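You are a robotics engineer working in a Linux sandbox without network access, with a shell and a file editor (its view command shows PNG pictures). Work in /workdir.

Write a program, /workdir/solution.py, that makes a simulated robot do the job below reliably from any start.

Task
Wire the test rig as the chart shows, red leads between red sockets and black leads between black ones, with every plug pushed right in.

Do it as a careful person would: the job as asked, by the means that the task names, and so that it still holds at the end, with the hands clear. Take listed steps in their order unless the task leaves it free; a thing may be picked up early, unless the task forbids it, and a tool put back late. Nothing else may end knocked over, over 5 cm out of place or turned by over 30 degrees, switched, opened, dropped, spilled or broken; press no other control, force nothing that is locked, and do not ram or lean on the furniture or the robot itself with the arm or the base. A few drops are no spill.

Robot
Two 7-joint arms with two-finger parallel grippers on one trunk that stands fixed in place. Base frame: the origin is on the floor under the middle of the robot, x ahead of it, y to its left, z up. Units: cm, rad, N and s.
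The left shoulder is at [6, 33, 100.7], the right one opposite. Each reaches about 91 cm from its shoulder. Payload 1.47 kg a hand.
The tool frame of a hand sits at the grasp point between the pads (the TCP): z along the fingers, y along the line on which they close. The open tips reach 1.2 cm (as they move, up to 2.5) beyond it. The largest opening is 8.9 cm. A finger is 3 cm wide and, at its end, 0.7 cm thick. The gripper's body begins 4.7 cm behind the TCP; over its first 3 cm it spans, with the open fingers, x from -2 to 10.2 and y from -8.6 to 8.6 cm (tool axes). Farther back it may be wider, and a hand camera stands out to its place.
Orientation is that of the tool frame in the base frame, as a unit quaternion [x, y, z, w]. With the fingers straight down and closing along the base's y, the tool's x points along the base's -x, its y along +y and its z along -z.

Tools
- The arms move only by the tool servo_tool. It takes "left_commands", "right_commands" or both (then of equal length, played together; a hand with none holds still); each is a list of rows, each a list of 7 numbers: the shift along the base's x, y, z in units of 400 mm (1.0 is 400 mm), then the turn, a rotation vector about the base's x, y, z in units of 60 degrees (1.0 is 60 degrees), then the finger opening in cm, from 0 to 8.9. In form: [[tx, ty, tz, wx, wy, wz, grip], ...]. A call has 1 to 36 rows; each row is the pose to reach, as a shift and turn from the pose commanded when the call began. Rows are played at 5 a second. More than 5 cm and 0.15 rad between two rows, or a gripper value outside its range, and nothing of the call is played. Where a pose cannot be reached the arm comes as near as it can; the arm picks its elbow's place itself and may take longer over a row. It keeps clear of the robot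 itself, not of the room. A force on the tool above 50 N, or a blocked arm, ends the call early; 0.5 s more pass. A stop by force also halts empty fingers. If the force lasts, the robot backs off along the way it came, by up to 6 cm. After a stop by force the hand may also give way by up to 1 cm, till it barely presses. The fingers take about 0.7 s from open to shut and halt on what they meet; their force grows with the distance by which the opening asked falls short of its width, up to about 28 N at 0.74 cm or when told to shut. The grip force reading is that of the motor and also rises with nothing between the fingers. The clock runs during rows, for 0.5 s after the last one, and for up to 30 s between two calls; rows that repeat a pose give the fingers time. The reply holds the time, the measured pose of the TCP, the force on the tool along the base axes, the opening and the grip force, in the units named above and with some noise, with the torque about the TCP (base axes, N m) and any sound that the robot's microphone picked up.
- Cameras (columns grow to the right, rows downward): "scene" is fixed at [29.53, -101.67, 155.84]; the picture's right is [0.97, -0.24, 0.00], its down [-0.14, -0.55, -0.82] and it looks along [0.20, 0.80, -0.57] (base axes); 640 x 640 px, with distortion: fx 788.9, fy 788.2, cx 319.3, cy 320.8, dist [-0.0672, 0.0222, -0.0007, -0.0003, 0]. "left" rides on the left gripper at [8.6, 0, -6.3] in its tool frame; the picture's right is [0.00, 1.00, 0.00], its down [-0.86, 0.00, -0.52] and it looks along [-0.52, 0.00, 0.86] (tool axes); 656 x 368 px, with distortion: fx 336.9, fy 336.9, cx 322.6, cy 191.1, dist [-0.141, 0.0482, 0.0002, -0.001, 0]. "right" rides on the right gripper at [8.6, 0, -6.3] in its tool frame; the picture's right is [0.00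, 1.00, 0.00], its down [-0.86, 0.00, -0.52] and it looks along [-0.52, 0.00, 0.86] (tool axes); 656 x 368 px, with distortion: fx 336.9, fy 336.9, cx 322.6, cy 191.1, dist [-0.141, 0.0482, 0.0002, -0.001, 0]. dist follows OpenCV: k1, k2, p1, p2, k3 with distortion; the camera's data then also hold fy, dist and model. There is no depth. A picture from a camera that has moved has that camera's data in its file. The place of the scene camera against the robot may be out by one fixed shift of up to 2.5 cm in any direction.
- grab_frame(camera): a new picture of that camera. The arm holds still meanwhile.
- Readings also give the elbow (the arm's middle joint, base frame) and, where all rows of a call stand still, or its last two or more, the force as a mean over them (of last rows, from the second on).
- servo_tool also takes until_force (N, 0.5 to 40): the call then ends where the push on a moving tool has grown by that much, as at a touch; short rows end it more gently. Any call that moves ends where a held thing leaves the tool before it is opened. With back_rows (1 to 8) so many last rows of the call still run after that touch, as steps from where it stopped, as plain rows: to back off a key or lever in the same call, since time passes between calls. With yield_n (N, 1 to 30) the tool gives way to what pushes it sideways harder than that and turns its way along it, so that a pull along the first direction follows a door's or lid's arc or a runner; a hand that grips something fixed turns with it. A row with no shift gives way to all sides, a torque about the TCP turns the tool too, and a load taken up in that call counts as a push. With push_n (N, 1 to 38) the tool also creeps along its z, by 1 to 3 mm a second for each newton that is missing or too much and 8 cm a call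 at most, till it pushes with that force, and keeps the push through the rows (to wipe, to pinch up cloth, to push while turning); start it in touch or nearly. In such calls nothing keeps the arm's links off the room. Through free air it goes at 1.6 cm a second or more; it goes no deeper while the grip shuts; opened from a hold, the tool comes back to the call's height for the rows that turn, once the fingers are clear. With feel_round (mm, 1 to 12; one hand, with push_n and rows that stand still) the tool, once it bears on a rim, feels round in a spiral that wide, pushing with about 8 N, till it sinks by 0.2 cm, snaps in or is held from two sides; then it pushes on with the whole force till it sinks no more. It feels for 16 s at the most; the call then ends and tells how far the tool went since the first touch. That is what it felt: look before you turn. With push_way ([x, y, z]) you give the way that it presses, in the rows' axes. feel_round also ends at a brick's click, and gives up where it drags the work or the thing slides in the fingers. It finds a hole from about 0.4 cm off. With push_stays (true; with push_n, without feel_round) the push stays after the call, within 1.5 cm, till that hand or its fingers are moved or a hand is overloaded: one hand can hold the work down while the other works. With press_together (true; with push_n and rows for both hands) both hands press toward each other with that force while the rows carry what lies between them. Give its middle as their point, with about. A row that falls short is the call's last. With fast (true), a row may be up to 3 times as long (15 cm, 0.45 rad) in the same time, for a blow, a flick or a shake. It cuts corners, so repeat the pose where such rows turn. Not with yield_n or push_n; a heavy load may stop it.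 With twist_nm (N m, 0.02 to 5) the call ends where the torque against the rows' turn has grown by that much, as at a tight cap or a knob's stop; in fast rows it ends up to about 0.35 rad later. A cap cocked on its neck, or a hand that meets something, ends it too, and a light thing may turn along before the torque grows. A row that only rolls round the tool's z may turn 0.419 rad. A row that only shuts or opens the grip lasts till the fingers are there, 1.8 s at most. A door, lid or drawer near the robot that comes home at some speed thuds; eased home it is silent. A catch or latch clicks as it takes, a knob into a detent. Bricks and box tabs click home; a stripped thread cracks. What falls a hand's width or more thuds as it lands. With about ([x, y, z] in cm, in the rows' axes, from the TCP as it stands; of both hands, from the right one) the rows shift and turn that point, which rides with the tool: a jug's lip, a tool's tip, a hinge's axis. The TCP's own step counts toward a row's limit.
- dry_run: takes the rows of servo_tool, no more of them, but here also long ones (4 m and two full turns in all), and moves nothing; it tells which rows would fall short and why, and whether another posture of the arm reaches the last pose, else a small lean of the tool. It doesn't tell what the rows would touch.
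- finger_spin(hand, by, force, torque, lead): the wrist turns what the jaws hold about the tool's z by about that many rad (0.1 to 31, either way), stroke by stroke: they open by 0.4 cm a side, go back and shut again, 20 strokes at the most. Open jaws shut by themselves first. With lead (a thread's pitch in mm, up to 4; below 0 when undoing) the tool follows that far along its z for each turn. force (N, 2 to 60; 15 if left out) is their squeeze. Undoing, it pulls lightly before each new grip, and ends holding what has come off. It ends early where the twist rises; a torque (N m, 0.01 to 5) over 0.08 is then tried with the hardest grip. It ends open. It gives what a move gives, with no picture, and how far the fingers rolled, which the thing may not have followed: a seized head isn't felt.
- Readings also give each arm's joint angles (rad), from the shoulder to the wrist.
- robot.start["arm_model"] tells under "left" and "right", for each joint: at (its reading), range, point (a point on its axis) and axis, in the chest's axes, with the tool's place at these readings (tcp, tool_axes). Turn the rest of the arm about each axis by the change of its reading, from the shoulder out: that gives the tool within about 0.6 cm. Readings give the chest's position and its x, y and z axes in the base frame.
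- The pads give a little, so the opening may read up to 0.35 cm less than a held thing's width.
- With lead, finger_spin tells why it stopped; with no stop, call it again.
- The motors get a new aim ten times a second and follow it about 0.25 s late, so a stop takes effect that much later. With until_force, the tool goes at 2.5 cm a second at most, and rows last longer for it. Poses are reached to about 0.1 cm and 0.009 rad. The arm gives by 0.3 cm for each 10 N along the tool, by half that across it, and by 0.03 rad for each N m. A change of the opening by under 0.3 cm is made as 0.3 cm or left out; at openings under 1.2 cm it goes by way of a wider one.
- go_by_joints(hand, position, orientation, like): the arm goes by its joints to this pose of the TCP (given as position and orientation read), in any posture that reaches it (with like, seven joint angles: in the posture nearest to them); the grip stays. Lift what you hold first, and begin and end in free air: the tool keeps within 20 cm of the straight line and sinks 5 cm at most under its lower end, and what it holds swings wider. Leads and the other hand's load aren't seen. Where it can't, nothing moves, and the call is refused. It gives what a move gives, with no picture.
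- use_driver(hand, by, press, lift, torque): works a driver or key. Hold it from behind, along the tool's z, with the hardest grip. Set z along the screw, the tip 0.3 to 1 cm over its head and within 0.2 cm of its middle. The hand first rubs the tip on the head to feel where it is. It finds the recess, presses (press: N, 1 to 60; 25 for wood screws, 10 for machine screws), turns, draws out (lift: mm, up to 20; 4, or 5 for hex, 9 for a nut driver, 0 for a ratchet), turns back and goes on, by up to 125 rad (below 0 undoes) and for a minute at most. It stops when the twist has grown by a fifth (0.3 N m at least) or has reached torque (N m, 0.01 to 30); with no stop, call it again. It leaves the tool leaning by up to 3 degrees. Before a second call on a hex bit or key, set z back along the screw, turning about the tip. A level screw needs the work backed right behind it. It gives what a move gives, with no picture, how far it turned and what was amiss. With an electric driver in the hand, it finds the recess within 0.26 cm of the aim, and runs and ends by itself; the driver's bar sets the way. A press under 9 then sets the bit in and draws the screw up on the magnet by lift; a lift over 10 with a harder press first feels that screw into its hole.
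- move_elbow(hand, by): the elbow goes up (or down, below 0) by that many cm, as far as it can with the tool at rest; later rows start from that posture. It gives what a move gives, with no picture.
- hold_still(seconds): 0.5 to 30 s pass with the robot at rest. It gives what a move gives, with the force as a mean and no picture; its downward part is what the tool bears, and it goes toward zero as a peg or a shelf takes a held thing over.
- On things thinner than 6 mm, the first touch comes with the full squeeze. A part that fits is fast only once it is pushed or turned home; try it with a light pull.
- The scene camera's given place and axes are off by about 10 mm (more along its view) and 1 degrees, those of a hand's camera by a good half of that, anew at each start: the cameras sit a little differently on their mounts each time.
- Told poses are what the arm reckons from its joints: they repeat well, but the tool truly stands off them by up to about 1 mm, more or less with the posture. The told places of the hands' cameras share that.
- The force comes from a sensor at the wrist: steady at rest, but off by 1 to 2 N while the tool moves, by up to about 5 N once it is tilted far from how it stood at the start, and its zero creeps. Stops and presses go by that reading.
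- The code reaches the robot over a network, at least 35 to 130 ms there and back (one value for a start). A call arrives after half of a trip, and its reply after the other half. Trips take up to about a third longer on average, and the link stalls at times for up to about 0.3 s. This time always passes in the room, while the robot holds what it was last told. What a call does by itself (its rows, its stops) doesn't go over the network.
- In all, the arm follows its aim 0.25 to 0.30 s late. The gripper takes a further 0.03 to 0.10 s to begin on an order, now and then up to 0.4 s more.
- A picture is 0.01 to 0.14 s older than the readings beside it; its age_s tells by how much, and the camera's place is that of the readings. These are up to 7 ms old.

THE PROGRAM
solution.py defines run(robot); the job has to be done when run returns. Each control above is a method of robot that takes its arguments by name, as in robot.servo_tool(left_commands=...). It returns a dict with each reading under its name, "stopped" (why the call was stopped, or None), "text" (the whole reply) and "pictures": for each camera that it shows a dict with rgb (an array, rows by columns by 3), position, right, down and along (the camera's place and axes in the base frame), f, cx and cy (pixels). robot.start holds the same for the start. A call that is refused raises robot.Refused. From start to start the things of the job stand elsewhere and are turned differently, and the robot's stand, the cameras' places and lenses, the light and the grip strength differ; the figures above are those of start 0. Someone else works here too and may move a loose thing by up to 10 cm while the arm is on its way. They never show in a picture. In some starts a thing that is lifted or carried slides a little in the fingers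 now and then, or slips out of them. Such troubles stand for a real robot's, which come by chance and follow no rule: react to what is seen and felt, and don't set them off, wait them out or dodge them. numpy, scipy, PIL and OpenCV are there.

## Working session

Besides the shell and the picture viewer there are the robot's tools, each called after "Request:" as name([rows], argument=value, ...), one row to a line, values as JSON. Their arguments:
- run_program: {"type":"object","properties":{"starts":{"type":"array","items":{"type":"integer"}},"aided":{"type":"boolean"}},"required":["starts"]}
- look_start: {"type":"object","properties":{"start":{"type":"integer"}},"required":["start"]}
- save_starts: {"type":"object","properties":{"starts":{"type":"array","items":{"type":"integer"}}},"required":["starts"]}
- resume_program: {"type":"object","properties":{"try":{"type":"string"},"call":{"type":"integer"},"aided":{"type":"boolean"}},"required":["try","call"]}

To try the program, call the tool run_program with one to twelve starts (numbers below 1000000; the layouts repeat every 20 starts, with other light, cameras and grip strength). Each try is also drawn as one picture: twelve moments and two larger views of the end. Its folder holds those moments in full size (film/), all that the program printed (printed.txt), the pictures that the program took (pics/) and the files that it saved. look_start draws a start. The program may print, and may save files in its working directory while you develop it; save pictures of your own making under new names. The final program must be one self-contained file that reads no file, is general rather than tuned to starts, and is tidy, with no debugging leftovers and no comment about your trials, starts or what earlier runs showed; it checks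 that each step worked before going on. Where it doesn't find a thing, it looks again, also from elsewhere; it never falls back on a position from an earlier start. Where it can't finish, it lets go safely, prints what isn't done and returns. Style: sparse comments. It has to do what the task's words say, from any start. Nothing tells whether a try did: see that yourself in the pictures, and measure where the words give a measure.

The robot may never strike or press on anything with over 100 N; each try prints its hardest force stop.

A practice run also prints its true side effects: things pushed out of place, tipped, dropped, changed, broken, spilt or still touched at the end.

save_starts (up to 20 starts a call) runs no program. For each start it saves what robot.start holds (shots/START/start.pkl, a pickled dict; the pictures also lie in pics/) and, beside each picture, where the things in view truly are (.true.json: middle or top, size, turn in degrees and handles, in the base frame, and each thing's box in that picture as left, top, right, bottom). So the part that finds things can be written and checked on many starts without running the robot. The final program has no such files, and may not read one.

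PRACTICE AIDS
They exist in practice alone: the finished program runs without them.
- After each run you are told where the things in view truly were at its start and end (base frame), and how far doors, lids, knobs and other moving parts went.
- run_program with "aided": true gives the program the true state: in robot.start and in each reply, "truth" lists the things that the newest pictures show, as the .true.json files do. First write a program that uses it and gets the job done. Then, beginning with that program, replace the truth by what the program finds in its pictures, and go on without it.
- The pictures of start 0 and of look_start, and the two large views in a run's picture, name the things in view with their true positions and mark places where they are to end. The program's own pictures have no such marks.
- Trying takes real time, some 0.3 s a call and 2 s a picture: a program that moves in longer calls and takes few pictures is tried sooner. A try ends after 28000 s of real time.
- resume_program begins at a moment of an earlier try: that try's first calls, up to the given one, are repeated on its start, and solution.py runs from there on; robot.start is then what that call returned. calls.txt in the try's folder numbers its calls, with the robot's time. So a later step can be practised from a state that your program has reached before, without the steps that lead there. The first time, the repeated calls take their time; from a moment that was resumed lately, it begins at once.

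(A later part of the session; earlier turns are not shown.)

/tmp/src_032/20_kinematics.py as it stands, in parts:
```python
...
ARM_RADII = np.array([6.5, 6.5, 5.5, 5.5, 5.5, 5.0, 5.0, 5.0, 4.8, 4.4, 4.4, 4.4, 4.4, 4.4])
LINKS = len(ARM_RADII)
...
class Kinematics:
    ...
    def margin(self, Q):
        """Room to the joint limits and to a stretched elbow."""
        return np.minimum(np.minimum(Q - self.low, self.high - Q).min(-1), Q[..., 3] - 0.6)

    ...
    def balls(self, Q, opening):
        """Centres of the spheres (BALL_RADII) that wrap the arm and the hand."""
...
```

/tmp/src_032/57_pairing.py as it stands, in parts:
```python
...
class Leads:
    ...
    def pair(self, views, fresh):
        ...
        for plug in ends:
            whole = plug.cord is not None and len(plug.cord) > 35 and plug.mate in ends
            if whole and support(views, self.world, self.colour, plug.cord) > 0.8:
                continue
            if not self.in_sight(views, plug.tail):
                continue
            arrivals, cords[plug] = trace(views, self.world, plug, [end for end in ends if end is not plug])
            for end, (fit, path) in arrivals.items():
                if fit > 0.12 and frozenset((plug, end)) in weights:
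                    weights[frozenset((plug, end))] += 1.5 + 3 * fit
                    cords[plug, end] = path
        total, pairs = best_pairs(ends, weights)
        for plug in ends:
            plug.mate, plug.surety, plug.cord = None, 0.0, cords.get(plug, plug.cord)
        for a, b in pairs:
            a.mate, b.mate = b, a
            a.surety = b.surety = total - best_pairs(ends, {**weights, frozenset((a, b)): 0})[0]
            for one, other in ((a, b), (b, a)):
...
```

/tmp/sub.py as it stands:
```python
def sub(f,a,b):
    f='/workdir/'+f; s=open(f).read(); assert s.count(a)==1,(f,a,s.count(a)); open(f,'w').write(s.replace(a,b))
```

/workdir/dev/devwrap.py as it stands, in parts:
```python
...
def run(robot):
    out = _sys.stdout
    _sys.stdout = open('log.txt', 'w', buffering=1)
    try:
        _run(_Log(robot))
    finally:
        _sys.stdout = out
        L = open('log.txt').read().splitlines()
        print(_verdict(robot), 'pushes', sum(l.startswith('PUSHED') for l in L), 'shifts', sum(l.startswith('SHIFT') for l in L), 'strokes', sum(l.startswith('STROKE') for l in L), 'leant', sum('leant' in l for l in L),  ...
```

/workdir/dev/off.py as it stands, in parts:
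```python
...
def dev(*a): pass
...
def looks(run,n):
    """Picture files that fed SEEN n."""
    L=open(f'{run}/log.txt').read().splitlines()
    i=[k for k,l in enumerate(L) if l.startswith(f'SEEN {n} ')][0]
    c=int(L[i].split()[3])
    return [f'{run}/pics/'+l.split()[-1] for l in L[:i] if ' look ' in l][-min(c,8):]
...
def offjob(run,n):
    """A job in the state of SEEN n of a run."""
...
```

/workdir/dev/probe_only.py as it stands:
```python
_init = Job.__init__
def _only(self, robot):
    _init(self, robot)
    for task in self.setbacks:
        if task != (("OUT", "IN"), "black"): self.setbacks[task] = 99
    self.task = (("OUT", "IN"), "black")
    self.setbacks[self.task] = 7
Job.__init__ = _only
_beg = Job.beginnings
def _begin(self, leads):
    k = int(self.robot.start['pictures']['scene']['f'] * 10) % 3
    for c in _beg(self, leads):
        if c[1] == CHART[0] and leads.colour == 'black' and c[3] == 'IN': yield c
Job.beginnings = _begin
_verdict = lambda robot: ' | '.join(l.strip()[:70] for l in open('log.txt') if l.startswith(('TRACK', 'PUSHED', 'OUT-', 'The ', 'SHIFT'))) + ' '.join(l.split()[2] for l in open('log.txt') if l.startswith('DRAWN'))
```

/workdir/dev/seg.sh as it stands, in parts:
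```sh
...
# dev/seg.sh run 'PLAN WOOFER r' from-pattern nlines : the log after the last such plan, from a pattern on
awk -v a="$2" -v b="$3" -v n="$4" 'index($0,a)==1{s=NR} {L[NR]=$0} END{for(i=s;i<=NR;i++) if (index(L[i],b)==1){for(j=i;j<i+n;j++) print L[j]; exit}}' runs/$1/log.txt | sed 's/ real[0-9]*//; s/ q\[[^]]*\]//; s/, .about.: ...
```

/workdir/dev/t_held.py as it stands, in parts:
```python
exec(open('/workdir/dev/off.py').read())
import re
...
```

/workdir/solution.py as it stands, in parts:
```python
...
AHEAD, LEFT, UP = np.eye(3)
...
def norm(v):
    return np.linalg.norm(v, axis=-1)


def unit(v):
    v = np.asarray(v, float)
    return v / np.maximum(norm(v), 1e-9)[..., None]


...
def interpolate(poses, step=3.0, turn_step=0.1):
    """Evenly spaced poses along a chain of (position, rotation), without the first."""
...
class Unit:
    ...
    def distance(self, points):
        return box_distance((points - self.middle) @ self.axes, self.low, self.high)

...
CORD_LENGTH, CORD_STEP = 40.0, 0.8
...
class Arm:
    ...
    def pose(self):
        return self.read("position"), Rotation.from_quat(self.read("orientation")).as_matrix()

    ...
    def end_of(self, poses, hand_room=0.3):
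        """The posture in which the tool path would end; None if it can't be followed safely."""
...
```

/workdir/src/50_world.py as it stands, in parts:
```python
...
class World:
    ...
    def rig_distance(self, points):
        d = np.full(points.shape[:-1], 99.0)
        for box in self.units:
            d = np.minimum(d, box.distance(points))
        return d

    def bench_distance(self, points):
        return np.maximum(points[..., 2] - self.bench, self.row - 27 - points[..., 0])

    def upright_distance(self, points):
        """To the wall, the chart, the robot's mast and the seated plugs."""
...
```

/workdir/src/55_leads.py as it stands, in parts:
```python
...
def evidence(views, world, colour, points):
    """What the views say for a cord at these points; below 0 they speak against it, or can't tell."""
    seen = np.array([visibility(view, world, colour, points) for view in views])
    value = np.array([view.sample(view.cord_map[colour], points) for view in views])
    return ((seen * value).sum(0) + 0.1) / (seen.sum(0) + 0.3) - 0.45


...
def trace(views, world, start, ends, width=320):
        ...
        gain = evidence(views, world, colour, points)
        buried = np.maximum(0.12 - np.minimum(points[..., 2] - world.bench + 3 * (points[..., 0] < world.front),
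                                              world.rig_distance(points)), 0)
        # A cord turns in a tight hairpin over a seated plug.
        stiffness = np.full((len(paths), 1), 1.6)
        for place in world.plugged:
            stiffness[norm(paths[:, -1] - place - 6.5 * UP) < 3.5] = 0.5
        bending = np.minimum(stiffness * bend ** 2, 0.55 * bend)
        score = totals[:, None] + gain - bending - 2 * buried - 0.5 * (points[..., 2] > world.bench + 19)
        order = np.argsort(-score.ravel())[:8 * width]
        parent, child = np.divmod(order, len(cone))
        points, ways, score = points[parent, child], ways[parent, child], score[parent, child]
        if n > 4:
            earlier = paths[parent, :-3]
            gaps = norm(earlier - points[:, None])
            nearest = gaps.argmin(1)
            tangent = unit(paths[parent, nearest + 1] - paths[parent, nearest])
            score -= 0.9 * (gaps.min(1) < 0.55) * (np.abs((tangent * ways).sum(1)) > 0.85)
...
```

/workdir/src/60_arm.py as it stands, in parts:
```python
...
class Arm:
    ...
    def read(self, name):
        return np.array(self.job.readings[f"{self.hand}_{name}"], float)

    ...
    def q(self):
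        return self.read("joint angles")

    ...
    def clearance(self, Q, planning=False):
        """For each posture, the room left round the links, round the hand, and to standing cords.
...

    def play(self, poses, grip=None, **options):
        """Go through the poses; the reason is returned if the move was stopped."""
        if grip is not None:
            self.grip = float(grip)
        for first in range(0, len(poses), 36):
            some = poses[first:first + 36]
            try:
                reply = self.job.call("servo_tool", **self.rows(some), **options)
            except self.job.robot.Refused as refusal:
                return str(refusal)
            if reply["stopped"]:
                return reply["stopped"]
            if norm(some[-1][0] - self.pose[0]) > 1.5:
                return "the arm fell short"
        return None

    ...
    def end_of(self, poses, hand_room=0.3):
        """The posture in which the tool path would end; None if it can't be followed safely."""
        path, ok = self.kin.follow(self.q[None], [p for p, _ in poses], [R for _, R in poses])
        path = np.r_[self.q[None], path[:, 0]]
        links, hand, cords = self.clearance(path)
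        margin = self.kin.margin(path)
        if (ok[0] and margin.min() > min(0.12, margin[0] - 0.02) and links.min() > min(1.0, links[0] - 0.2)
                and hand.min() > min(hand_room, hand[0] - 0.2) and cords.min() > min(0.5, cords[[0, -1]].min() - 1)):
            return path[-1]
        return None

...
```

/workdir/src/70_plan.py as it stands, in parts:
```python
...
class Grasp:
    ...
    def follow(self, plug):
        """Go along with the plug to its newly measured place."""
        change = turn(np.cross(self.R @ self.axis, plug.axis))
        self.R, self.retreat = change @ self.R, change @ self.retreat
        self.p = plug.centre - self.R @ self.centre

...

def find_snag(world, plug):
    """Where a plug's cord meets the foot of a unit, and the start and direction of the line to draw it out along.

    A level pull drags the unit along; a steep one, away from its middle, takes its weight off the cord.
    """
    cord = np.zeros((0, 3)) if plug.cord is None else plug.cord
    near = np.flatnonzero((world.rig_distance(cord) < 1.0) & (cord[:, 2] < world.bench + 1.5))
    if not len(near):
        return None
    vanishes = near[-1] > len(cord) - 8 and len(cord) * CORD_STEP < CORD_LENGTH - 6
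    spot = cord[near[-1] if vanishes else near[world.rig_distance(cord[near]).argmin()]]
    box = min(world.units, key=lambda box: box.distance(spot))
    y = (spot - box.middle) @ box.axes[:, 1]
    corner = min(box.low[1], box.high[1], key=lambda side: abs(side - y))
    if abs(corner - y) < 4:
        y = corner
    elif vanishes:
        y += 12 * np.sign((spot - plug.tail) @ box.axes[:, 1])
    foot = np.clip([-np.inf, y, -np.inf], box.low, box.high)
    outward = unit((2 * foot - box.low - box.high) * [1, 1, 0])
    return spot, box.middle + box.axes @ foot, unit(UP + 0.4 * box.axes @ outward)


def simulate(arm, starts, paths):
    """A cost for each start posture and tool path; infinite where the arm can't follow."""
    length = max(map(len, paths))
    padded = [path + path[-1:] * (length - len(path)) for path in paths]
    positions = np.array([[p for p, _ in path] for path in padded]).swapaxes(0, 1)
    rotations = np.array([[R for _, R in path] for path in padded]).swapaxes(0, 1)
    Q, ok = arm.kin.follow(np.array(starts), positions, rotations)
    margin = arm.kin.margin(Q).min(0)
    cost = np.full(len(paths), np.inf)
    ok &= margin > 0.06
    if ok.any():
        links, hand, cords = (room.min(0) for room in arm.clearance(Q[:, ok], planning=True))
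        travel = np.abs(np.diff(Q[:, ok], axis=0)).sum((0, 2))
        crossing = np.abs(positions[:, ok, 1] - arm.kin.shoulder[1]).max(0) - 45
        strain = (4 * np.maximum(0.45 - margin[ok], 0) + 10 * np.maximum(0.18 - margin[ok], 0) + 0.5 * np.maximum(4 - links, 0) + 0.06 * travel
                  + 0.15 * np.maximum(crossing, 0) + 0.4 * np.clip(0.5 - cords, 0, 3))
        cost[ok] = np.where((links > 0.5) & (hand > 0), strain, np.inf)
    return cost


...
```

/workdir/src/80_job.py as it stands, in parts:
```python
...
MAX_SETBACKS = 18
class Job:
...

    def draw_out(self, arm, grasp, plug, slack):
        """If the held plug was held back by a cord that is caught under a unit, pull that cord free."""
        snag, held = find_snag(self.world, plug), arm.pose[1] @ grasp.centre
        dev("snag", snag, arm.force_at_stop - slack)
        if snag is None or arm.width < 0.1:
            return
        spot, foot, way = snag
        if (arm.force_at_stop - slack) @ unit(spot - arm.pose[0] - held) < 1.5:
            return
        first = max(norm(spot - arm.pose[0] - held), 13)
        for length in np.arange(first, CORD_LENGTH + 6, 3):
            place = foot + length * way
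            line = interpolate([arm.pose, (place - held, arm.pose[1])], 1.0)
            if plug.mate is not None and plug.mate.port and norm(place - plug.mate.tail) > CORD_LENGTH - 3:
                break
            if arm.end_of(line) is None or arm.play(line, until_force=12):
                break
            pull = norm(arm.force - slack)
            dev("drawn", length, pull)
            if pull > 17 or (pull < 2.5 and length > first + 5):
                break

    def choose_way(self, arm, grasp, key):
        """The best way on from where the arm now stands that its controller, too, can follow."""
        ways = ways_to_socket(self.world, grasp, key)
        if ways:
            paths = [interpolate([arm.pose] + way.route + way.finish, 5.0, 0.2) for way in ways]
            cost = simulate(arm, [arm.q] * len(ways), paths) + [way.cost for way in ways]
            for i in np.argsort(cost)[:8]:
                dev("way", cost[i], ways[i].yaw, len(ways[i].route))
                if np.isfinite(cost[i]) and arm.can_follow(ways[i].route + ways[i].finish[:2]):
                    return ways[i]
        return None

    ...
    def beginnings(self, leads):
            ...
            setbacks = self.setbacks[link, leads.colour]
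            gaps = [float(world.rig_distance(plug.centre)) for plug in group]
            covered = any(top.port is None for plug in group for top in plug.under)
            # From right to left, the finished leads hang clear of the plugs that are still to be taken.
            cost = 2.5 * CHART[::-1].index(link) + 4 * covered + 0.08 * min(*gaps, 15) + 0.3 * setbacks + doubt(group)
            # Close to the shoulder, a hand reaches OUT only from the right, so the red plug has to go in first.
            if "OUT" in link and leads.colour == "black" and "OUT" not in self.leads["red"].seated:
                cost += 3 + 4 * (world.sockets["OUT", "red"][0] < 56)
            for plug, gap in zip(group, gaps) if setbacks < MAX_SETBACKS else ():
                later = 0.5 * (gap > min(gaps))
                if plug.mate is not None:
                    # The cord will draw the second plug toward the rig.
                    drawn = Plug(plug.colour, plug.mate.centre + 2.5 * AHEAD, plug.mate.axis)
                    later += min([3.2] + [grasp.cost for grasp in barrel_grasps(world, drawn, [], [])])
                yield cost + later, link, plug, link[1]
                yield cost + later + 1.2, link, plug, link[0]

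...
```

```bash
cd /workdir; python3 - <<'E'
exec(open('/tmp/sub.py').read())
sub('src/55_leads.py','+ 0.1) / (seen.sum(0) + 0.3) - 0.45','+ 0.3) / (seen.sum(0) + 0.9) - 0.42')
sub('src/55_leads.py','''        score = totals[:, None] + gain - bending - 2 * buried - 0.5 * (points[..., 2] > world.bench + 19)
''','''        height = points[..., 2] - world.bench
        score = totals[:, None] + gain - bending - 2 * buried - np.clip(0.03 * (height - 1), 0, 0.06) - 0.5 * (height > 19)
''')
sub('src/57_pairing.py','if fit > 0.12 and','if fit > 0.07 and')
sub('src/57_pairing.py','+= 1.5 + 3 * fit','+= 1.75 + 3 * fit')
sub('src/60_arm.py','''            some = poses[first:first + 36]
            try:''','''            some = poses[first:first + 36]
            links = self.clearance(self.foresee(some)[0])[0]
            if links.min() < min(0.2, links[0] - 0.1):
                dev("guard", links)
                return "there is no room for the arm"
            try:''')
sub('src/60_arm.py','''    def play(self, poses, grip=None, **options):''','''    def foresee(self, poses):
        """The postures from the present one on that a tool path leads through, and whether it can be followed."""
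        path, ok = self.kin.follow(self.q[None], [p for p, _ in poses], [R for _, R in poses])
        return np.r_[self.q[None], path[:, 0]], ok[0]

    def play(self, poses, grip=None, **options):''')
sub('src/60_arm.py','''        path, ok = self.kin.follow(self.q[None], [p for p, _ in poses], [R for _, R in poses])
        path = np.r_[self.q[None], path[:, 0]]
        links''','''        path, ok = self.foresee(poses)
        links''')
sub('src/60_arm.py','if (ok[0] and margin.min()','if (ok and margin.min()')
E
cat > /tmp/c9.py <<'E'
exec(open('/workdir/dev/off.py').read())
import re
for run in ['runs/027_start%d'%s for s in (115,120,126,124)]:
    job,st=offjob(run,1); h='left'; w=job.world
    L=[l for l in open(run+'/log.txt') if l.startswith('  #') and f' {h} ' in l and ' q[' in l]
    Q=np.array([[float(x) for x in re.search(r' q\[([^]]*)\]',l).group(1).split()] for l in L])
    b=job.arms[h].kin.balls(Q,2)[:,:LINKS]
    r=(np.minimum(np.minimum(w.upright_distance(b),w.rig_distance(b)),w.bench_distance(b))-ARM_RADII)
    for i in np.flatnonzero(r.min(1)<0.3): print(run[-3:],w.wall,r[i].argmin(),round(r[i].min(),1),L[i][:40],L[i][L[i].index(' q['):][:70].strip())
E
export OMP_NUM_THREADS=1 OPENBLAS_NUM_THREADS=1; python3 /tmp/c9.py
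```

```text
115 48.48072797327883 2 -0.8   #1 servo left n1  t1.7 real2 p[40.32,  q[ 0.46 -0.41 -0.13  2.07 -0.05  1.48 -2.8 ]
120 48.333537007778844 2 -0.7   #1 servo left n1  t1.8 real2 p[39.97,  q[ 0.4  -0.43 -0.1   2.17 -0.04  1.4  -2.82]
126 48.30185954989909 2 -0.8   #1 servo left n1  t2.6 real10 p[35.75, q[ 0.54 -0.45 -0.01  2.13 -0.01  1.47 -2.61]
124 48.468890216600116 2 -0.7   #1 servo left n2  t3.1 real13 p[40.52, q[ 0.47 -0.4  -0.14  2.15 -0.05  1.4  -2.79]
124 48.468890216600116 2 -2.2   #357 go_by left n0  t825.2 real1438 p[ q[ 1.38 -0.41 -0.49  1.43  1.83 -1.12 -2.06] dq 2.08 stopped (left ha
124 48.468890216600116 2 -9.3   #358 servo right n1  t827.5 real1440 p q[ 0.58 -0.89 -0.39  1.99 -0.52  0.97  0.21]   ['the left forearm lea
124 48.468890216600116 2 -2.1   #383 go_by left n0  t880.1 real1516 p[ q[ 1.29 -0.4  -0.44  1.43  1.88 -1.08 -2.09] dq 0.51 stopped (left ha
124 48.468890216600116 2 -2.0   #384 go_by left n0  t881.4 real1517 p[ q[ 1.21 -0.4  -0.37  1.46  1.82 -0.93 -2.03] dq 0.39 stopped (left ha
124 48.468890216600116 2 -1.5   #385 go_by left n0  t883.0 real1518 p[ q[ 0.87 -0.43 -0.11  1.6   1.57 -0.42 -1.54] dq 0.03  ['the left fore
124 48.468890216600116 2 -0.2   #386 go_by left n0  t884.4 real1519 p[ q[ 0.61 -0.47  0.11  1.75  1.29  0.07 -1.06] dq 0.04
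```

```bash
cd /workdir; python3 - <<'E'
exec(open('/tmp/sub.py').read())
s=open('src/70_plan.py').read(); a=s.index('def find_snag'); b=s.index('def simulate')
s=s[:a]+'''Snag = namedtuple("Snag", "spot leg vanishes foot way")


def find_snag(world, plug):
    """Where a plug's cord meets the foot of a unit, how long the leg up to there is, and the line to draw it out along.

    A level pull drags the unit along; a steep one, away from its middle, takes its weight off the cord.
    """
    cord = np.zeros((0, 3)) if plug.cord is None else plug.cord
    near = np.flatnonzero((world.rig_distance(cord) < 1.0) & (cord[:, 2] < world.bench + 1.5))
    if not len(near):
        return None
    vanishes = near[-1] > len(cord) - 8 and len(cord) * CORD_STEP < CORD_LENGTH - 6
    index = near[-1] if vanishes else near[world.rig_distance(cord[near]).argmin()]
    box = min(world.units, key=lambda box: box.distance(cord[index]))
    y = (cord[index] - box.middle) @ box.axes[:, 1]
    corner = min(box.low[1], box.high[1], key=lambda side: abs(side - y))
    if abs(corner - y) < 4:
        y = corner
    elif vanishes:
        y += 12 * np.sign((cord[index] - plug.tail) @ box.axes[:, 1])
    foot = np.clip([-np.inf, y, -np.inf], box.low, box.high)
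    outward = box.axes @ unit((2 * foot - box.low - box.high) * [1, 1, 0])
    return Snag(cord[index], index * CORD_STEP, vanishes, box.middle + box.axes @ foot, unit(UP + 0.4 * outward))


'''+s[b:]
open('src/70_plan.py','w').write(s)
s=open('src/80_job.py').read(); a=s.index('    def draw_out'); b=s.index('    def choose_way')
s=s[:a]+'''    def draw_out(self, arm, grasp, plug, slack):
        """If the held plug was held back by a cord that is caught under a unit, pull that cord free."""
        snag, held = find_snag(self.world, plug), arm.pose[1] @ grasp.centre
        anchor = plug.mate if plug.mate is not None and plug.mate.port else None
        dev("snag", snag, arm.force_at_stop - slack)
        # A pull on the longer leg would jam the other plug against the unit.
        if snag is None or arm.width < 0.1 or (anchor is None and snag.leg > CORD_LENGTH / 2):
            return
        back, pulls = snag.spot - arm.pose[0] - held, [np.inf]
        if (arm.force_at_stop - slack) @ unit(back) < 1.5:
            return
        for length in np.arange(max(norm(back), 13), CORD_LENGTH, 3):
            place = snag.foot + length * snag.way
            line = interpolate([arm.pose, (place - held, arm.pose[1])], 1.0)
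            if anchor is not None and norm(place - anchor.tail) > CORD_LENGTH - 3:
                break
            if arm.end_of(line) is None or arm.play(line, until_force=12):
                break
            pulls.append(norm(arm.force - slack))
            dev("drawn", length, pulls[-1])
            if pulls[-1] > 17 or (len(pulls) > 3 and max(pulls[-2:]) < 2.5):
                break

'''+s[b:]
open('src/80_job.py','w').write(s)
sub('src/80_job.py','''            for plug, gap in zip(group, gaps) if setbacks < MAX_SETBACKS else ():
                later = 0.5 * (gap > min(gaps))
''','''            snags = [find_snag(world, plug) for plug in group]
            caught = [snag is not None and snag.vanishes and snag.leg < CORD_LENGTH / 2 for snag in snags]
            for plug, gap, short in zip(group, gaps, caught) if setbacks < MAX_SETBACKS else ():
                later = 0.5 * (gap > min(gaps)) + 8 * (any(caught) and not short)
''')
E
sed -i "s/ and c\[3\] == 'IN'//; s/self.setbacks\[self.task\] = 7/self.setbacks[self.task] = 5/; s/ if l.startswith(('TRACK'/ if l.startswith(('GUARD', 'TRACK'/" dev/probe_only.py
sed -i "s/\*\[l for l in L if l.startswith('Not done')\])/'guards', sum(l.startswith('GUARD') for l in L), 'drawn', sum(l.startswith('DRAWN') for l in L), *[l[10:] for l in L if l.startswith('Not done')][-2:])/" dev/devwrap.py
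sh dev/build.sh; cat dev/probe_only.py >> solution.py
```

```text
built
```

Request:
run_program(starts=[16,36,56,76], aided=true)

```text
start 16: the program ran to its end; ended at 1000 s after 494 calls; force stops 0; side effects: none; picture: runs/034_start16/film.png
truly, at the start (base frame, cm): red test lead middle [47.7, 23.9, 74.3]; red banana plug middle [46.0, 36.4, 74.6], turned 84.0 degrees; red banana plug middle [50.2, 36.2, 74.6], turned 176.0 degrees; black test lead middle [55.4, 36.3, 74.3]; black banana plug middle [48.6, 47.0, 74.6], turned -158.0 degrees; black banana plug middle [52.5, 48.6, 74.6], turned -157.0 degrees; red test lead middle [50.8, 5.7, 74.3]; red banana plug middle [48.0, 18.5, 74.6], turned 178.0 degrees; red banana plug middle [52.4, 17.7, 74.6], turned -171.0 degrees; black test lead middle [50.4, -1.5, 74.4]; black banana plug middle [41.7, 7.9, 74.6], turned 34.0 degrees; black banana plug middle [45.4, 10.0, 74.7], turned 23.0 degrees; red test lead middle [36.0, -30.5, 74.0]; red banana plug middle [40.3, -18.6, 74.6], turned -31.0 degrees; red banana plug middle [43.9, -20.8, 74.6], turned -30.0 degrees; black test lead middle [52.9, -24.8, 74.3]
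truly, at the end (base frame, cm): red test lead middle [48.0, 24.3, 74.3]; red banana plug middle [46.8, 37.3, 74.6], turned 175.0 degrees; red banana plug middle [49.3, 36.2, 74.7], turned -178.0 degrees; black test lead middle [55.0, 31.6, 78.3]; black banana plug middle [61.2, 18.8, 80.9], turned 44.0 degrees; black banana plug middle [50.7, 46.0, 75.2], turned -157.0 degrees; red test lead middle [50.9, 5.5, 74.3]; red banana plug middle [48.0, 18.5, 74.7], turned -172.0 degrees; red banana plug middle [52.1, 17.2, 74.7], turned -166.0 degrees; black test lead middle [50.4, -1.5, 74.4]; black banana plug middle [41.7, 7.9, 74.6], turned 34.0 degrees; black banana plug middle [45.4, 10.0, 74.7], turned 22.0 degrees; red test lead middle [36.0, -30.5, 74.0]; red banana plug middle [40.3, -18.6, 74.6], turned -31.0 degrees; red banana plug middle [43.9, -20.8, 74.6], turned -30.0 degrees; black test lead middle [52.9, -24.8, 74.3]
OUT-IN, black: a plug could not be carried to its socket (stopped in r | TRACK OUT 0.93 0.58 [-0.45  0.3   0.  ] -0.036 MOVED | PUSHED 1.73 True | SHIFT b[54.98 47.89 74.73][-0.21  0.98  0.05]0.83 left cost 2.07 grasp | SHIFT b[54.44 47.72 74.69][-0.31  0.95 -0.01]0.92 left cost 5.18 grasp | OUT-IN, black: the fingers closed to 0.0 cm, which is not the width of | SHIFT b[54.43 47.68 74.66][-0.31  0.95 -0.  ]0.91 left cost 5.51 grasp | OUT-IN, black: the fingers closed to 0.0 cm, which is not the width of | OUT-IN, black: no way was found to take a plug | SHIFT b[54.45 47.74 74.67][-0.32  0.95  0.03]0.92 left cost 3.48 grasp | TRACK OUT 0.94 0.19 [-1.2  0.9  0. ] -0.084 MOVED | OUT-IN, black: a plug could not be carried to its socket (stopped in r | TRACK OUT 0.92 0.26 [ 0.75 -0.75  0.  ] 0.072 MOVED | OUT-IN, black: a plug could not be carried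 to its socket (stopped in r | TRACK OUT 0.87 0.60 [-0.45  0.15  0.  ] -0.024 MOVED | SHIFT b[51.59 41.28 74.64][-0.97 -0.23 -0.02]0.88 left cost 2.14 grasp | TRACK OUT 0.92 0.28 [-0.45  0.45  0.  ] -0.048 MOVED | SHIFT b[52.01 42.18 74.64][-0.94 -0.33 -0.01]0.89 left cost 7.19 grasp | TRACK OUT 0.90 0.18 [-0.6   0.45  0.  ] -0.042 MOVED | OUT-IN, black: no way was found to take a plug | SHIFT b[51.96 43.31 74.64][-0.93 -0.36 -0.02]0.82 left cost 8.22 grasp | TRACK OUT 0.92 0.16 [-0.75  0.45  0.  ] -0.054 MOVED | OUT-IN, black: no way was found to take a plug | OUT-IN, black: no way was found to take a plug | SHIFT b[51.22 45.98 74.98][-0.96  0.06  0.28]0.88 left cost 3.74 grasp | OUT-IN, black: the fingers closed to 0.0 cm, which is not the width of pushes 1 shifts 8 strokes 0 leant 0 troubles 10 guards 0 drawn 0 the red lead from OUT to IN. the black lead from OUT to IN.

start 36: the program ran to its end; ended at 857 s after 378 calls; force stops 0; side effects: none; picture: runs/034_start36/film.png
truly, at the start (base frame, cm): red test lead middle [47.6, 23.9, 74.3]; red banana plug middle [46.0, 36.4, 74.6], turned 84.0 degrees; red banana plug middle [50.2, 36.3, 74.6], turned 176.0 degrees; black test lead middle [55.3, 36.3, 74.3]; black banana plug middle [48.6, 47.0, 74.6], turned -158.0 degrees; black banana plug middle [52.5, 48.6, 74.6], turned -157.0 degrees; red test lead middle [50.8, 5.7, 74.3]; red banana plug middle [48.0, 18.5, 74.6], turned 178.0 degrees; red banana plug middle [52.4, 17.8, 74.6], turned -171.0 degrees; black test lead middle [50.4, -1.4, 74.4]; black banana plug middle [41.7, 7.9, 74.6], turned 35.0 degrees; black banana plug middle [45.4, 10.1, 74.7], turned 23.0 degrees; red test lead middle [36.0, -30.5, 74.0];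 red banana plug middle [40.3, -18.6, 74.6], turned -30.0 degrees; red banana plug middle [43.9, -20.8, 74.6], turned -30.0 degrees; black test lead middle [52.9, -24.8, 74.3]
truly, at the end (base frame, cm): red test lead middle [48.1, 23.9, 74.3]; red banana plug middle [46.0, 36.5, 74.7], turned 178.0 degrees; red banana plug middle [50.2, 36.3, 74.7], turned 2.0 degrees; black test lead middle [57.9, 25.1, 80.4]; black banana plug middle [61.2, 18.8, 80.8], turned -91.0 degrees; black banana plug middle [61.7, 31.6, 81.3], turned -113.0 degrees; red test lead middle [50.9, 5.7, 74.3]; red banana plug middle [48.4, 18.5, 74.7], turned 1.0 degrees; red banana plug middle [52.4, 17.8, 74.7], turned -171.0 degrees; black test lead middle [50.4, -1.4, 74.4]; black banana plug middle [41.7, 7.9, 74.6], turned 35.0 degrees; black banana plug middle [45.4, 10.1, 74.7], turned 22.0 degrees; red test lead middle [36.0, -30.5, 74.0]; red banana plug middle [40.3, -18.6, 74.6], turned -30.0 degrees; red banana plug middle [43.9, -20.8, 74.6], turned -30.0 degrees; black test lead middle [52.9, -24.8, 74.3]
OUT-IN, black: a plug could not be carried to its socket (stopped in r | OUT-IN, black: a plug could not be carried to its socket (stopped in r | OUT-IN, black: a plug could not be carried to its socket (stopped in r | TRACK OUT 0.89 0.78 [-0.3  0.   0. ] -0.018 MOVED | OUT-IN, black: a plug could not be carried to its socket (stopped in r | TRACK OUT 0.92 0.84 [-0.15  0.15  0.  ] -0.018 | OUT-IN, black: a plug could not be carried to its socket (stopped in r | TRACK OUT 0.94 0.02 [ 1.8  -1.95  0.  ] 0.168 MOVED | PUSHED 1.13 False | PUSHED 1.43 True | SHIFT b[43.41 22.79 74.69][-0.36  0.93  0.  ]0.93 left cost 0.77 grasp | PUSHED 1.57 True11.25 11.53 6.94 0.62 0.82 pushes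 3 shifts 1 strokes 4 leant 0 troubles 5 guards 0 drawn 5 the black lead from LOW to WOOFER. the red lead from OUT to IN.

start 56: the program ran to its end; ended at 653 s after 292 calls; force stops 0; side effects: none; picture: runs/034_start56/film.png
truly, at the start (base frame, cm): red test lead middle [47.7, 23.9, 74.3]; red banana plug middle [46.0, 36.4, 74.6], turned 84.0 degrees; red banana plug middle [50.2, 36.2, 74.6], turned 176.0 degrees; black test lead middle [55.4, 36.3, 74.3]; black banana plug middle [48.6, 47.0, 74.6], turned -158.0 degrees; black banana plug middle [52.5, 48.6, 74.6], turned -157.0 degrees; red test lead middle [50.8, 5.7, 74.3]; red banana plug middle [48.0, 18.5, 74.6], turned 178.0 degrees; red banana plug middle [52.4, 17.7, 74.6], turned -171.0 degrees; black test lead middle [50.4, -1.5, 74.4]; black banana plug middle [41.7, 7.9, 74.6], turned 34.0 degrees; black banana plug middle [45.4, 10.0, 74.7], turned 23.0 degrees; red test lead middle [36.0, -30.5, 74.0]; red banana plug middle [40.3, -18.6, 74.6], turned -31.0 degrees; red banana plug middle [43.9, -20.8, 74.6], turned -30.0 degrees; black test lead middle [52.9, -24.8, 74.3]
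truly, at the end (base frame, cm): red test lead middle [47.3, 24.0, 74.3]; red banana plug middle [45.9, 36.4, 74.7], turned -7.0 degrees; red banana plug middle [50.2, 36.3, 74.7], turned 178.0 degrees; black test lead middle [57.8, 26.3, 81.4]; black banana plug middle [61.2, 18.8, 80.8], turned -78.0 degrees; black banana plug middle [57.1, 35.4, 81.3], turned 17.0 degrees; red test lead middle [50.8, 5.7, 74.3]; red banana plug middle [48.0, 18.5, 74.7], turned -178.0 degrees; red banana plug middle [52.4, 17.7, 74.6], turned -171.0 degrees; black test lead middle [50.4, -1.5, 74.4]; black banana plug middle [41.7, 7.9, 74.6], turned 34.0 degrees; black banana plug middle [45.4, 10.0, 74.7], turned 22.0 degrees; red test lead middle [36.0, -30.5, 74.0]; red banana plug middle [40.3, -18.6, 74.6], turned -31.0 degrees; red banana plug middle [43.9, -20.8, 74.6], turned -30.0 degrees; black test lead middle [52.9, -24.8, 74.3]
OUT-IN, black: a plug could not be carried to its socket (stopped in r | TRACK OUT 0.90 -0.01 [-2.7   1.65  0.  ] -0.180 MOVED | SHIFT b[45.98 21.66 74.78][ 0.06  1.   -0.05]0.78 left cost 1.41 grasp | PUSHED 1.88 False | OUT-IN, black: a plug slipped out of the fingers | PUSHED 1.55 True | SHIFT b[43.92 24.86 74.74][-0.55  0.83 -0.02]0.85 left cost 1.17 grasp | PUSHED 1.57 True | TRACK OUT 0.14 0.03 [10.65 -4.95  0.  ] -0.3660.95 6.83 8.17 8.55 9.05 10.77 4.83 pushes 3 shifts 2 strokes 4 leant 0 troubles 2 guards 0 drawn 7 the black lead from LOW to WOOFER. the red lead from OUT to IN.

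start 76: the program ran to its end; ended at 490 s after 232 calls; force stops 0; side effects: none; picture: runs/034_start76/film.png
truly, at the start (base frame, cm): red test lead middle [47.6, 23.9, 74.3]; red banana plug middle [46.0, 36.4, 74.6], turned 84.0 degrees; red banana plug middle [50.2, 36.3, 74.6], turned 176.0 degrees; black test lead middle [55.3, 36.3, 74.3]; black banana plug middle [48.6, 47.0, 74.6], turned -158.0 degrees; black banana plug middle [52.5, 48.6, 74.6], turned -157.0 degrees; red test lead middle [50.8, 5.7, 74.3]; red banana plug middle [48.0, 18.5, 74.6], turned 178.0 degrees; red banana plug middle [52.4, 17.8, 74.6], turned -171.0 degrees; black test lead middle [50.4, -1.4, 74.4]; black banana plug middle [41.7, 7.9, 74.6], turned 35.0 degrees; black banana plug middle [45.4, 10.1, 74.7], turned 23.0 degrees; red test lead middle [36.0, -30.5, 74.0]; red banana plug middle [40.3, -18.6, 74.6], turned -30.0 degrees; red banana plug middle [43.9, -20.8, 74.6], turned -30.0 degrees; black test lead middle [52.9, -24.8, 74.3]
truly, at the end (base frame, cm): red test lead middle [47.7, 23.9, 74.3]; red banana plug middle [46.0, 36.4, 74.6], turned 178.0 degrees; red banana plug middle [50.2, 36.3, 74.6], turned 176.0 degrees; black test lead middle [48.8, 32.4, 74.4]; black banana plug middle [32.2, 27.4, 69.2], turned -178.0 degrees; black banana plug middle [54.1, 48.1, 74.9], turned -135.0 degrees; red test lead middle [50.8, 5.7, 74.3]; red banana plug middle [48.1, 18.5, 74.7], turned 7.0 degrees; red banana plug middle [52.4, 17.8, 74.7], turned -171.0 degrees; black test lead middle [59.2, 10.6, 81.1]; black banana plug middle [61.2, 18.8, 80.8], turned 3.0 degrees; black banana plug middle [45.8, 12.2, 74.9], turned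 49.0 degrees; red test lead middle [36.0, -30.5, 74.0]; red banana plug middle [40.3, -18.6, 74.6], turned -30.0 degrees; red banana plug middle [43.9, -20.8, 74.6], turned -30.0 degrees; black test lead middle [52.9, -24.8, 74.3]
OUT-IN, black: a plug could not be carried to its socket (stopped in r | TRACK OUT 0.91 0.15 [-1.5  0.3  0. ] -0.090 MOVED | SHIFT b[54.32 47.94 74.77][-0.49  0.87  0.11]0.85 left cost 5.29 grasp | OUT-IN, black: the fingers closed to 0.0 cm, which is not the width of | OUT-IN, black: no way was found to take a plug | OUT-IN, black: no way was found to take a plug | OUT-IN, black: no way was found to take a plug | OUT-IN, black: no way was found to take a plug | OUT-IN, black: no way was found to take a plug | OUT-IN, black: no way was found to take a plug | OUT-IN, black: no way was found to take a plug | OUT-IN, black: no way was found to take a plug | OUT-IN, black: no way was found to take a plug | PUSHED 1.74 True | SHIFT b[46.08 11.99 74.87][-0.97  0.1  -0.22]0.82 left cost 1.63 grasp | OUT-IN, black: the fingers closed to 1.2 cm, which is not the width of pushes 1 shifts 2 strokes 0 leant 0 troubles 12 guards 0 drawn 0 the red lead from OUT to IN. the black lead from OUT to IN.
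```

```bash
cd /workdir; for s in 16 36 56 76; do echo == $s; grep -A40 '^SEEN 1 ' runs/034_start$s/log.txt | grep -v '#' | grep 'option\|PLAN\| b\[[45].* 4[678]' | cut -c1-125|head -9; grep -h '^SNAG\|^PLAN' runs/034_start$s/log.txt | sed 's/array//g;s/np.float64//g;s/np.//g' | awk '/^PLAN/{p=substr($0,6,28)} /^SNAG/{print p, $0}' | sed 's/Snag(spot=//; s/, foot.*))//' | cut -c1-200; done
```

```text
== 16
      2  b[48.91 46.67 74.65][-0.37  0.93  0.01]0.87 mate 4 1.6 cord 28 gap 8.1 
      4  b[52.8  48.27 74.65][-0.38  0.92  0.02]0.86 mate 2 1.6 cord 12 gap 4.3 
   option 11.62 IN b[52.8  48.27 74.65][-0.38  0.92  0.02]0.86 None
   option 12.82 OUT b[52.8  48.27 74.65][-0.38  0.92  0.02]0.86 None
   option 21.54 IN b[48.91 46.67 74.65][-0.37  0.93  0.01]0.87 left cost 3.60 grasp 0.66 barrel retreat [ 0.   -0.01  1.  ]
   option 22.74 OUT b[48.91 46.67 74.65][-0.37  0.93  0.01]0.87 left cost 3.69 grasp 0.66 barrel retreat [ 0.   -0.01  1.  ]
PLAN IN b[48.91 46.67 74.65][-0.37  0.93  0.01]0.87 left cost 3.60 grasp 0.66 barrel retreat [ 0.   -0.01  1.  ] axis [-0.98 
NEAR b[48.91 46.67 74.65][-0.37  0.93  0.01]0.87 -> b[48.84 46.52 75.07][-0.38  0.92  0.04]0.58
IN b[48.91 46.67 74.65][-0.3 SNAG ([60.05, 28.73, 74.24]), leg=(21.6), vanishes=True [ 0.2  4.  -0.9]
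OUT b[50.9  45.95 74.87][-0. SNAG ([54.24, 35.92, 74.41]), leg=(20.0), vanishes=True [ 1.5 -3.2 -2.8]
OUT b[52.64 41.11 75.38][-0. SNAG ([56.37, 29.32, 75.22]), leg=(18.400000000000002), vanishes=False_ [-0.2 -0.5 -1.1]
== 36
      0  b[52.53 48.34 74.66][-0.39  0.92  0.01]0.89 mate 4 1.6 cord 10 gap 4.3 
      4  b[48.65 46.73 74.65][-0.38  0.92  0.02]0.83 mate 0 1.6 cord 28 gap 8.1 
   option 11.56 IN b[52.53 48.34 74.66][-0.39  0.92  0.01]0.89 None
   option 12.76 OUT b[52.53 48.34 74.66][-0.39  0.92  0.01]0.89 None
   option 21.54 IN b[48.65 46.73 74.65][-0.38  0.92  0.02]0.83 left cost 3.59 grasp 0.66 barrel retreat [ 0.   -0.01  1.  ]
   option 22.74 OUT b[48.65 46.73 74.65][-0.38  0.92  0.02]0.83 left cost 3.69 grasp 0.66 barrel retreat [ 0.   -0.01  1.  ]
PLAN IN b[48.65 46.73 74.65][-0.38  0.92  0.02]0.83 left cost 3.59 grasp 0.66 barrel retreat [ 0.   -0.01  1.  ] axis [-0.98 
NEAR b[48.65 46.73 74.65][-0.38  0.92  0.02]0.83 -> b[48.79 46.5  74.95][-0.39  0.92  0.04]0.60
IN b[48.65 46.73 74.65][-0.3 SNAG ([59.76, 29.08, 74.5 ]), leg=(21.6), vanishes=True [-0.4  1.  -0.2]
IN b[40.96 14.99 74.69][ 0.1 SNAG ([57.84, 29.21, 74.27]), leg=(22.400000000000002), vanishes=True [ 2.8  1.9 -1.9]
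IN b[37.93 17.3  74.72][-0.9 SNAG ([56.96, 29.18, 75.56]), leg=(22.400000000000002), vanishes=False_ [ 3.9  4.4 -2. ]
IN b[37.74 17.24 74.73][-0.9 SNAG ([56.96, 29.18, 75.56]), leg=(22.400000000000002), vanishes=False_ [ 3.4  2.7 -1.7]
IN b[50.11 46.36 74.71][-0.6 SNAG ([55.95, 39.7 , 74.34]), leg=(6.4), vanishes=True [ 2.1 -2.6 -1.8]
== 56
      3  b[48.75 46.64 74.73][-0.38  0.93  0.  ]0.88 mate 5 1.6 cord 27 gap 8.1 
      5  b[52.63 48.27 74.73][-0.37  0.93  0.  ]0.81 mate 3 1.6 cord 20 gap 4.3 
   option 13.54 IN b[48.75 46.64 74.73][-0.38  0.93  0.  ]0.88 left cost 3.51 grasp 0.66 barrel retreat [ 0. -0.  1.] axis 
   option 14.74 OUT b[48.75 46.64 74.73][-0.38  0.93  0.  ]0.88 left cost 3.69 grasp 0.66 barrel retreat [ 0. -0.  1.] axis 
PLAN IN b[48.75 46.64 74.73][-0.38  0.93  0.  ]0.88 left cost 3.51 grasp 0.66 barrel retreat [ 0. -0.  1.] axis [-0.98  0.   
NEAR b[48.75 46.64 74.73][-0.38  0.93  0.  ]0.88 -> b[48.86 46.53 75.01][-0.39  0.92  0.05]0.60
IN b[48.75 46.64 74.73][-0.3 SNAG ([56.09, 28.83, 74.34]), leg=(16.8), vanishes=True [ 0.4  3.1 -1.3]
== 76
      1  b[48.77 46.77 74.65][-0.38  0.92  0.01]0.89 mate 3 1.6 cord 28 gap 8.1 
      3  b[52.65 48.37 74.67][-0.38  0.92 -0.  ]0.87 mate 1 1.6 cord 20 gap 4.3 
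   option 11.44 IN b[52.65 48.37 74.67][-0.38  0.92 -0.  ]0.87 left cost 6.27 grasp 3.29 barrel retreat [-0.17 -0.07  0.98]
   option 12.64 OUT b[52.65 48.37 74.67][-0.38  0.92 -0.  ]0.87 left cost 7.33 grasp 3.29 barrel retreat [-0.17 -0.07  0.98]
   option 13.54 IN b[48.77 46.77 74.65][-0.38  0.92  0.01]0.89 left cost 3.81 grasp 0.66 barrel retreat [ 0.   -0.01  1.  ]
   option 14.74 OUT b[48.77 46.77 74.65][-0.38  0.92  0.01]0.89 left cost 3.69 grasp 0.66 barrel retreat [ 0.   -0.01  1.  ]
PLAN IN b[48.77 46.77 74.65][-0.38  0.92  0.01]0.89 left cost 3.81 grasp 0.66 barrel retreat [ 0.   -0.01  1.  ] axis [-0.98 
NEAR b[48.77 46.77 74.65][-0.38  0.92  0.01]0.89 -> b[48.9  46.68 74.92][-0.39  0.92  0.04]0.72
IN b[48.77 46.77 74.65][-0.3 SNAG ([59.98, 29.06, 74.24]), leg=(21.6), vanishes=True [ 0.1  3.  -1.8]
```

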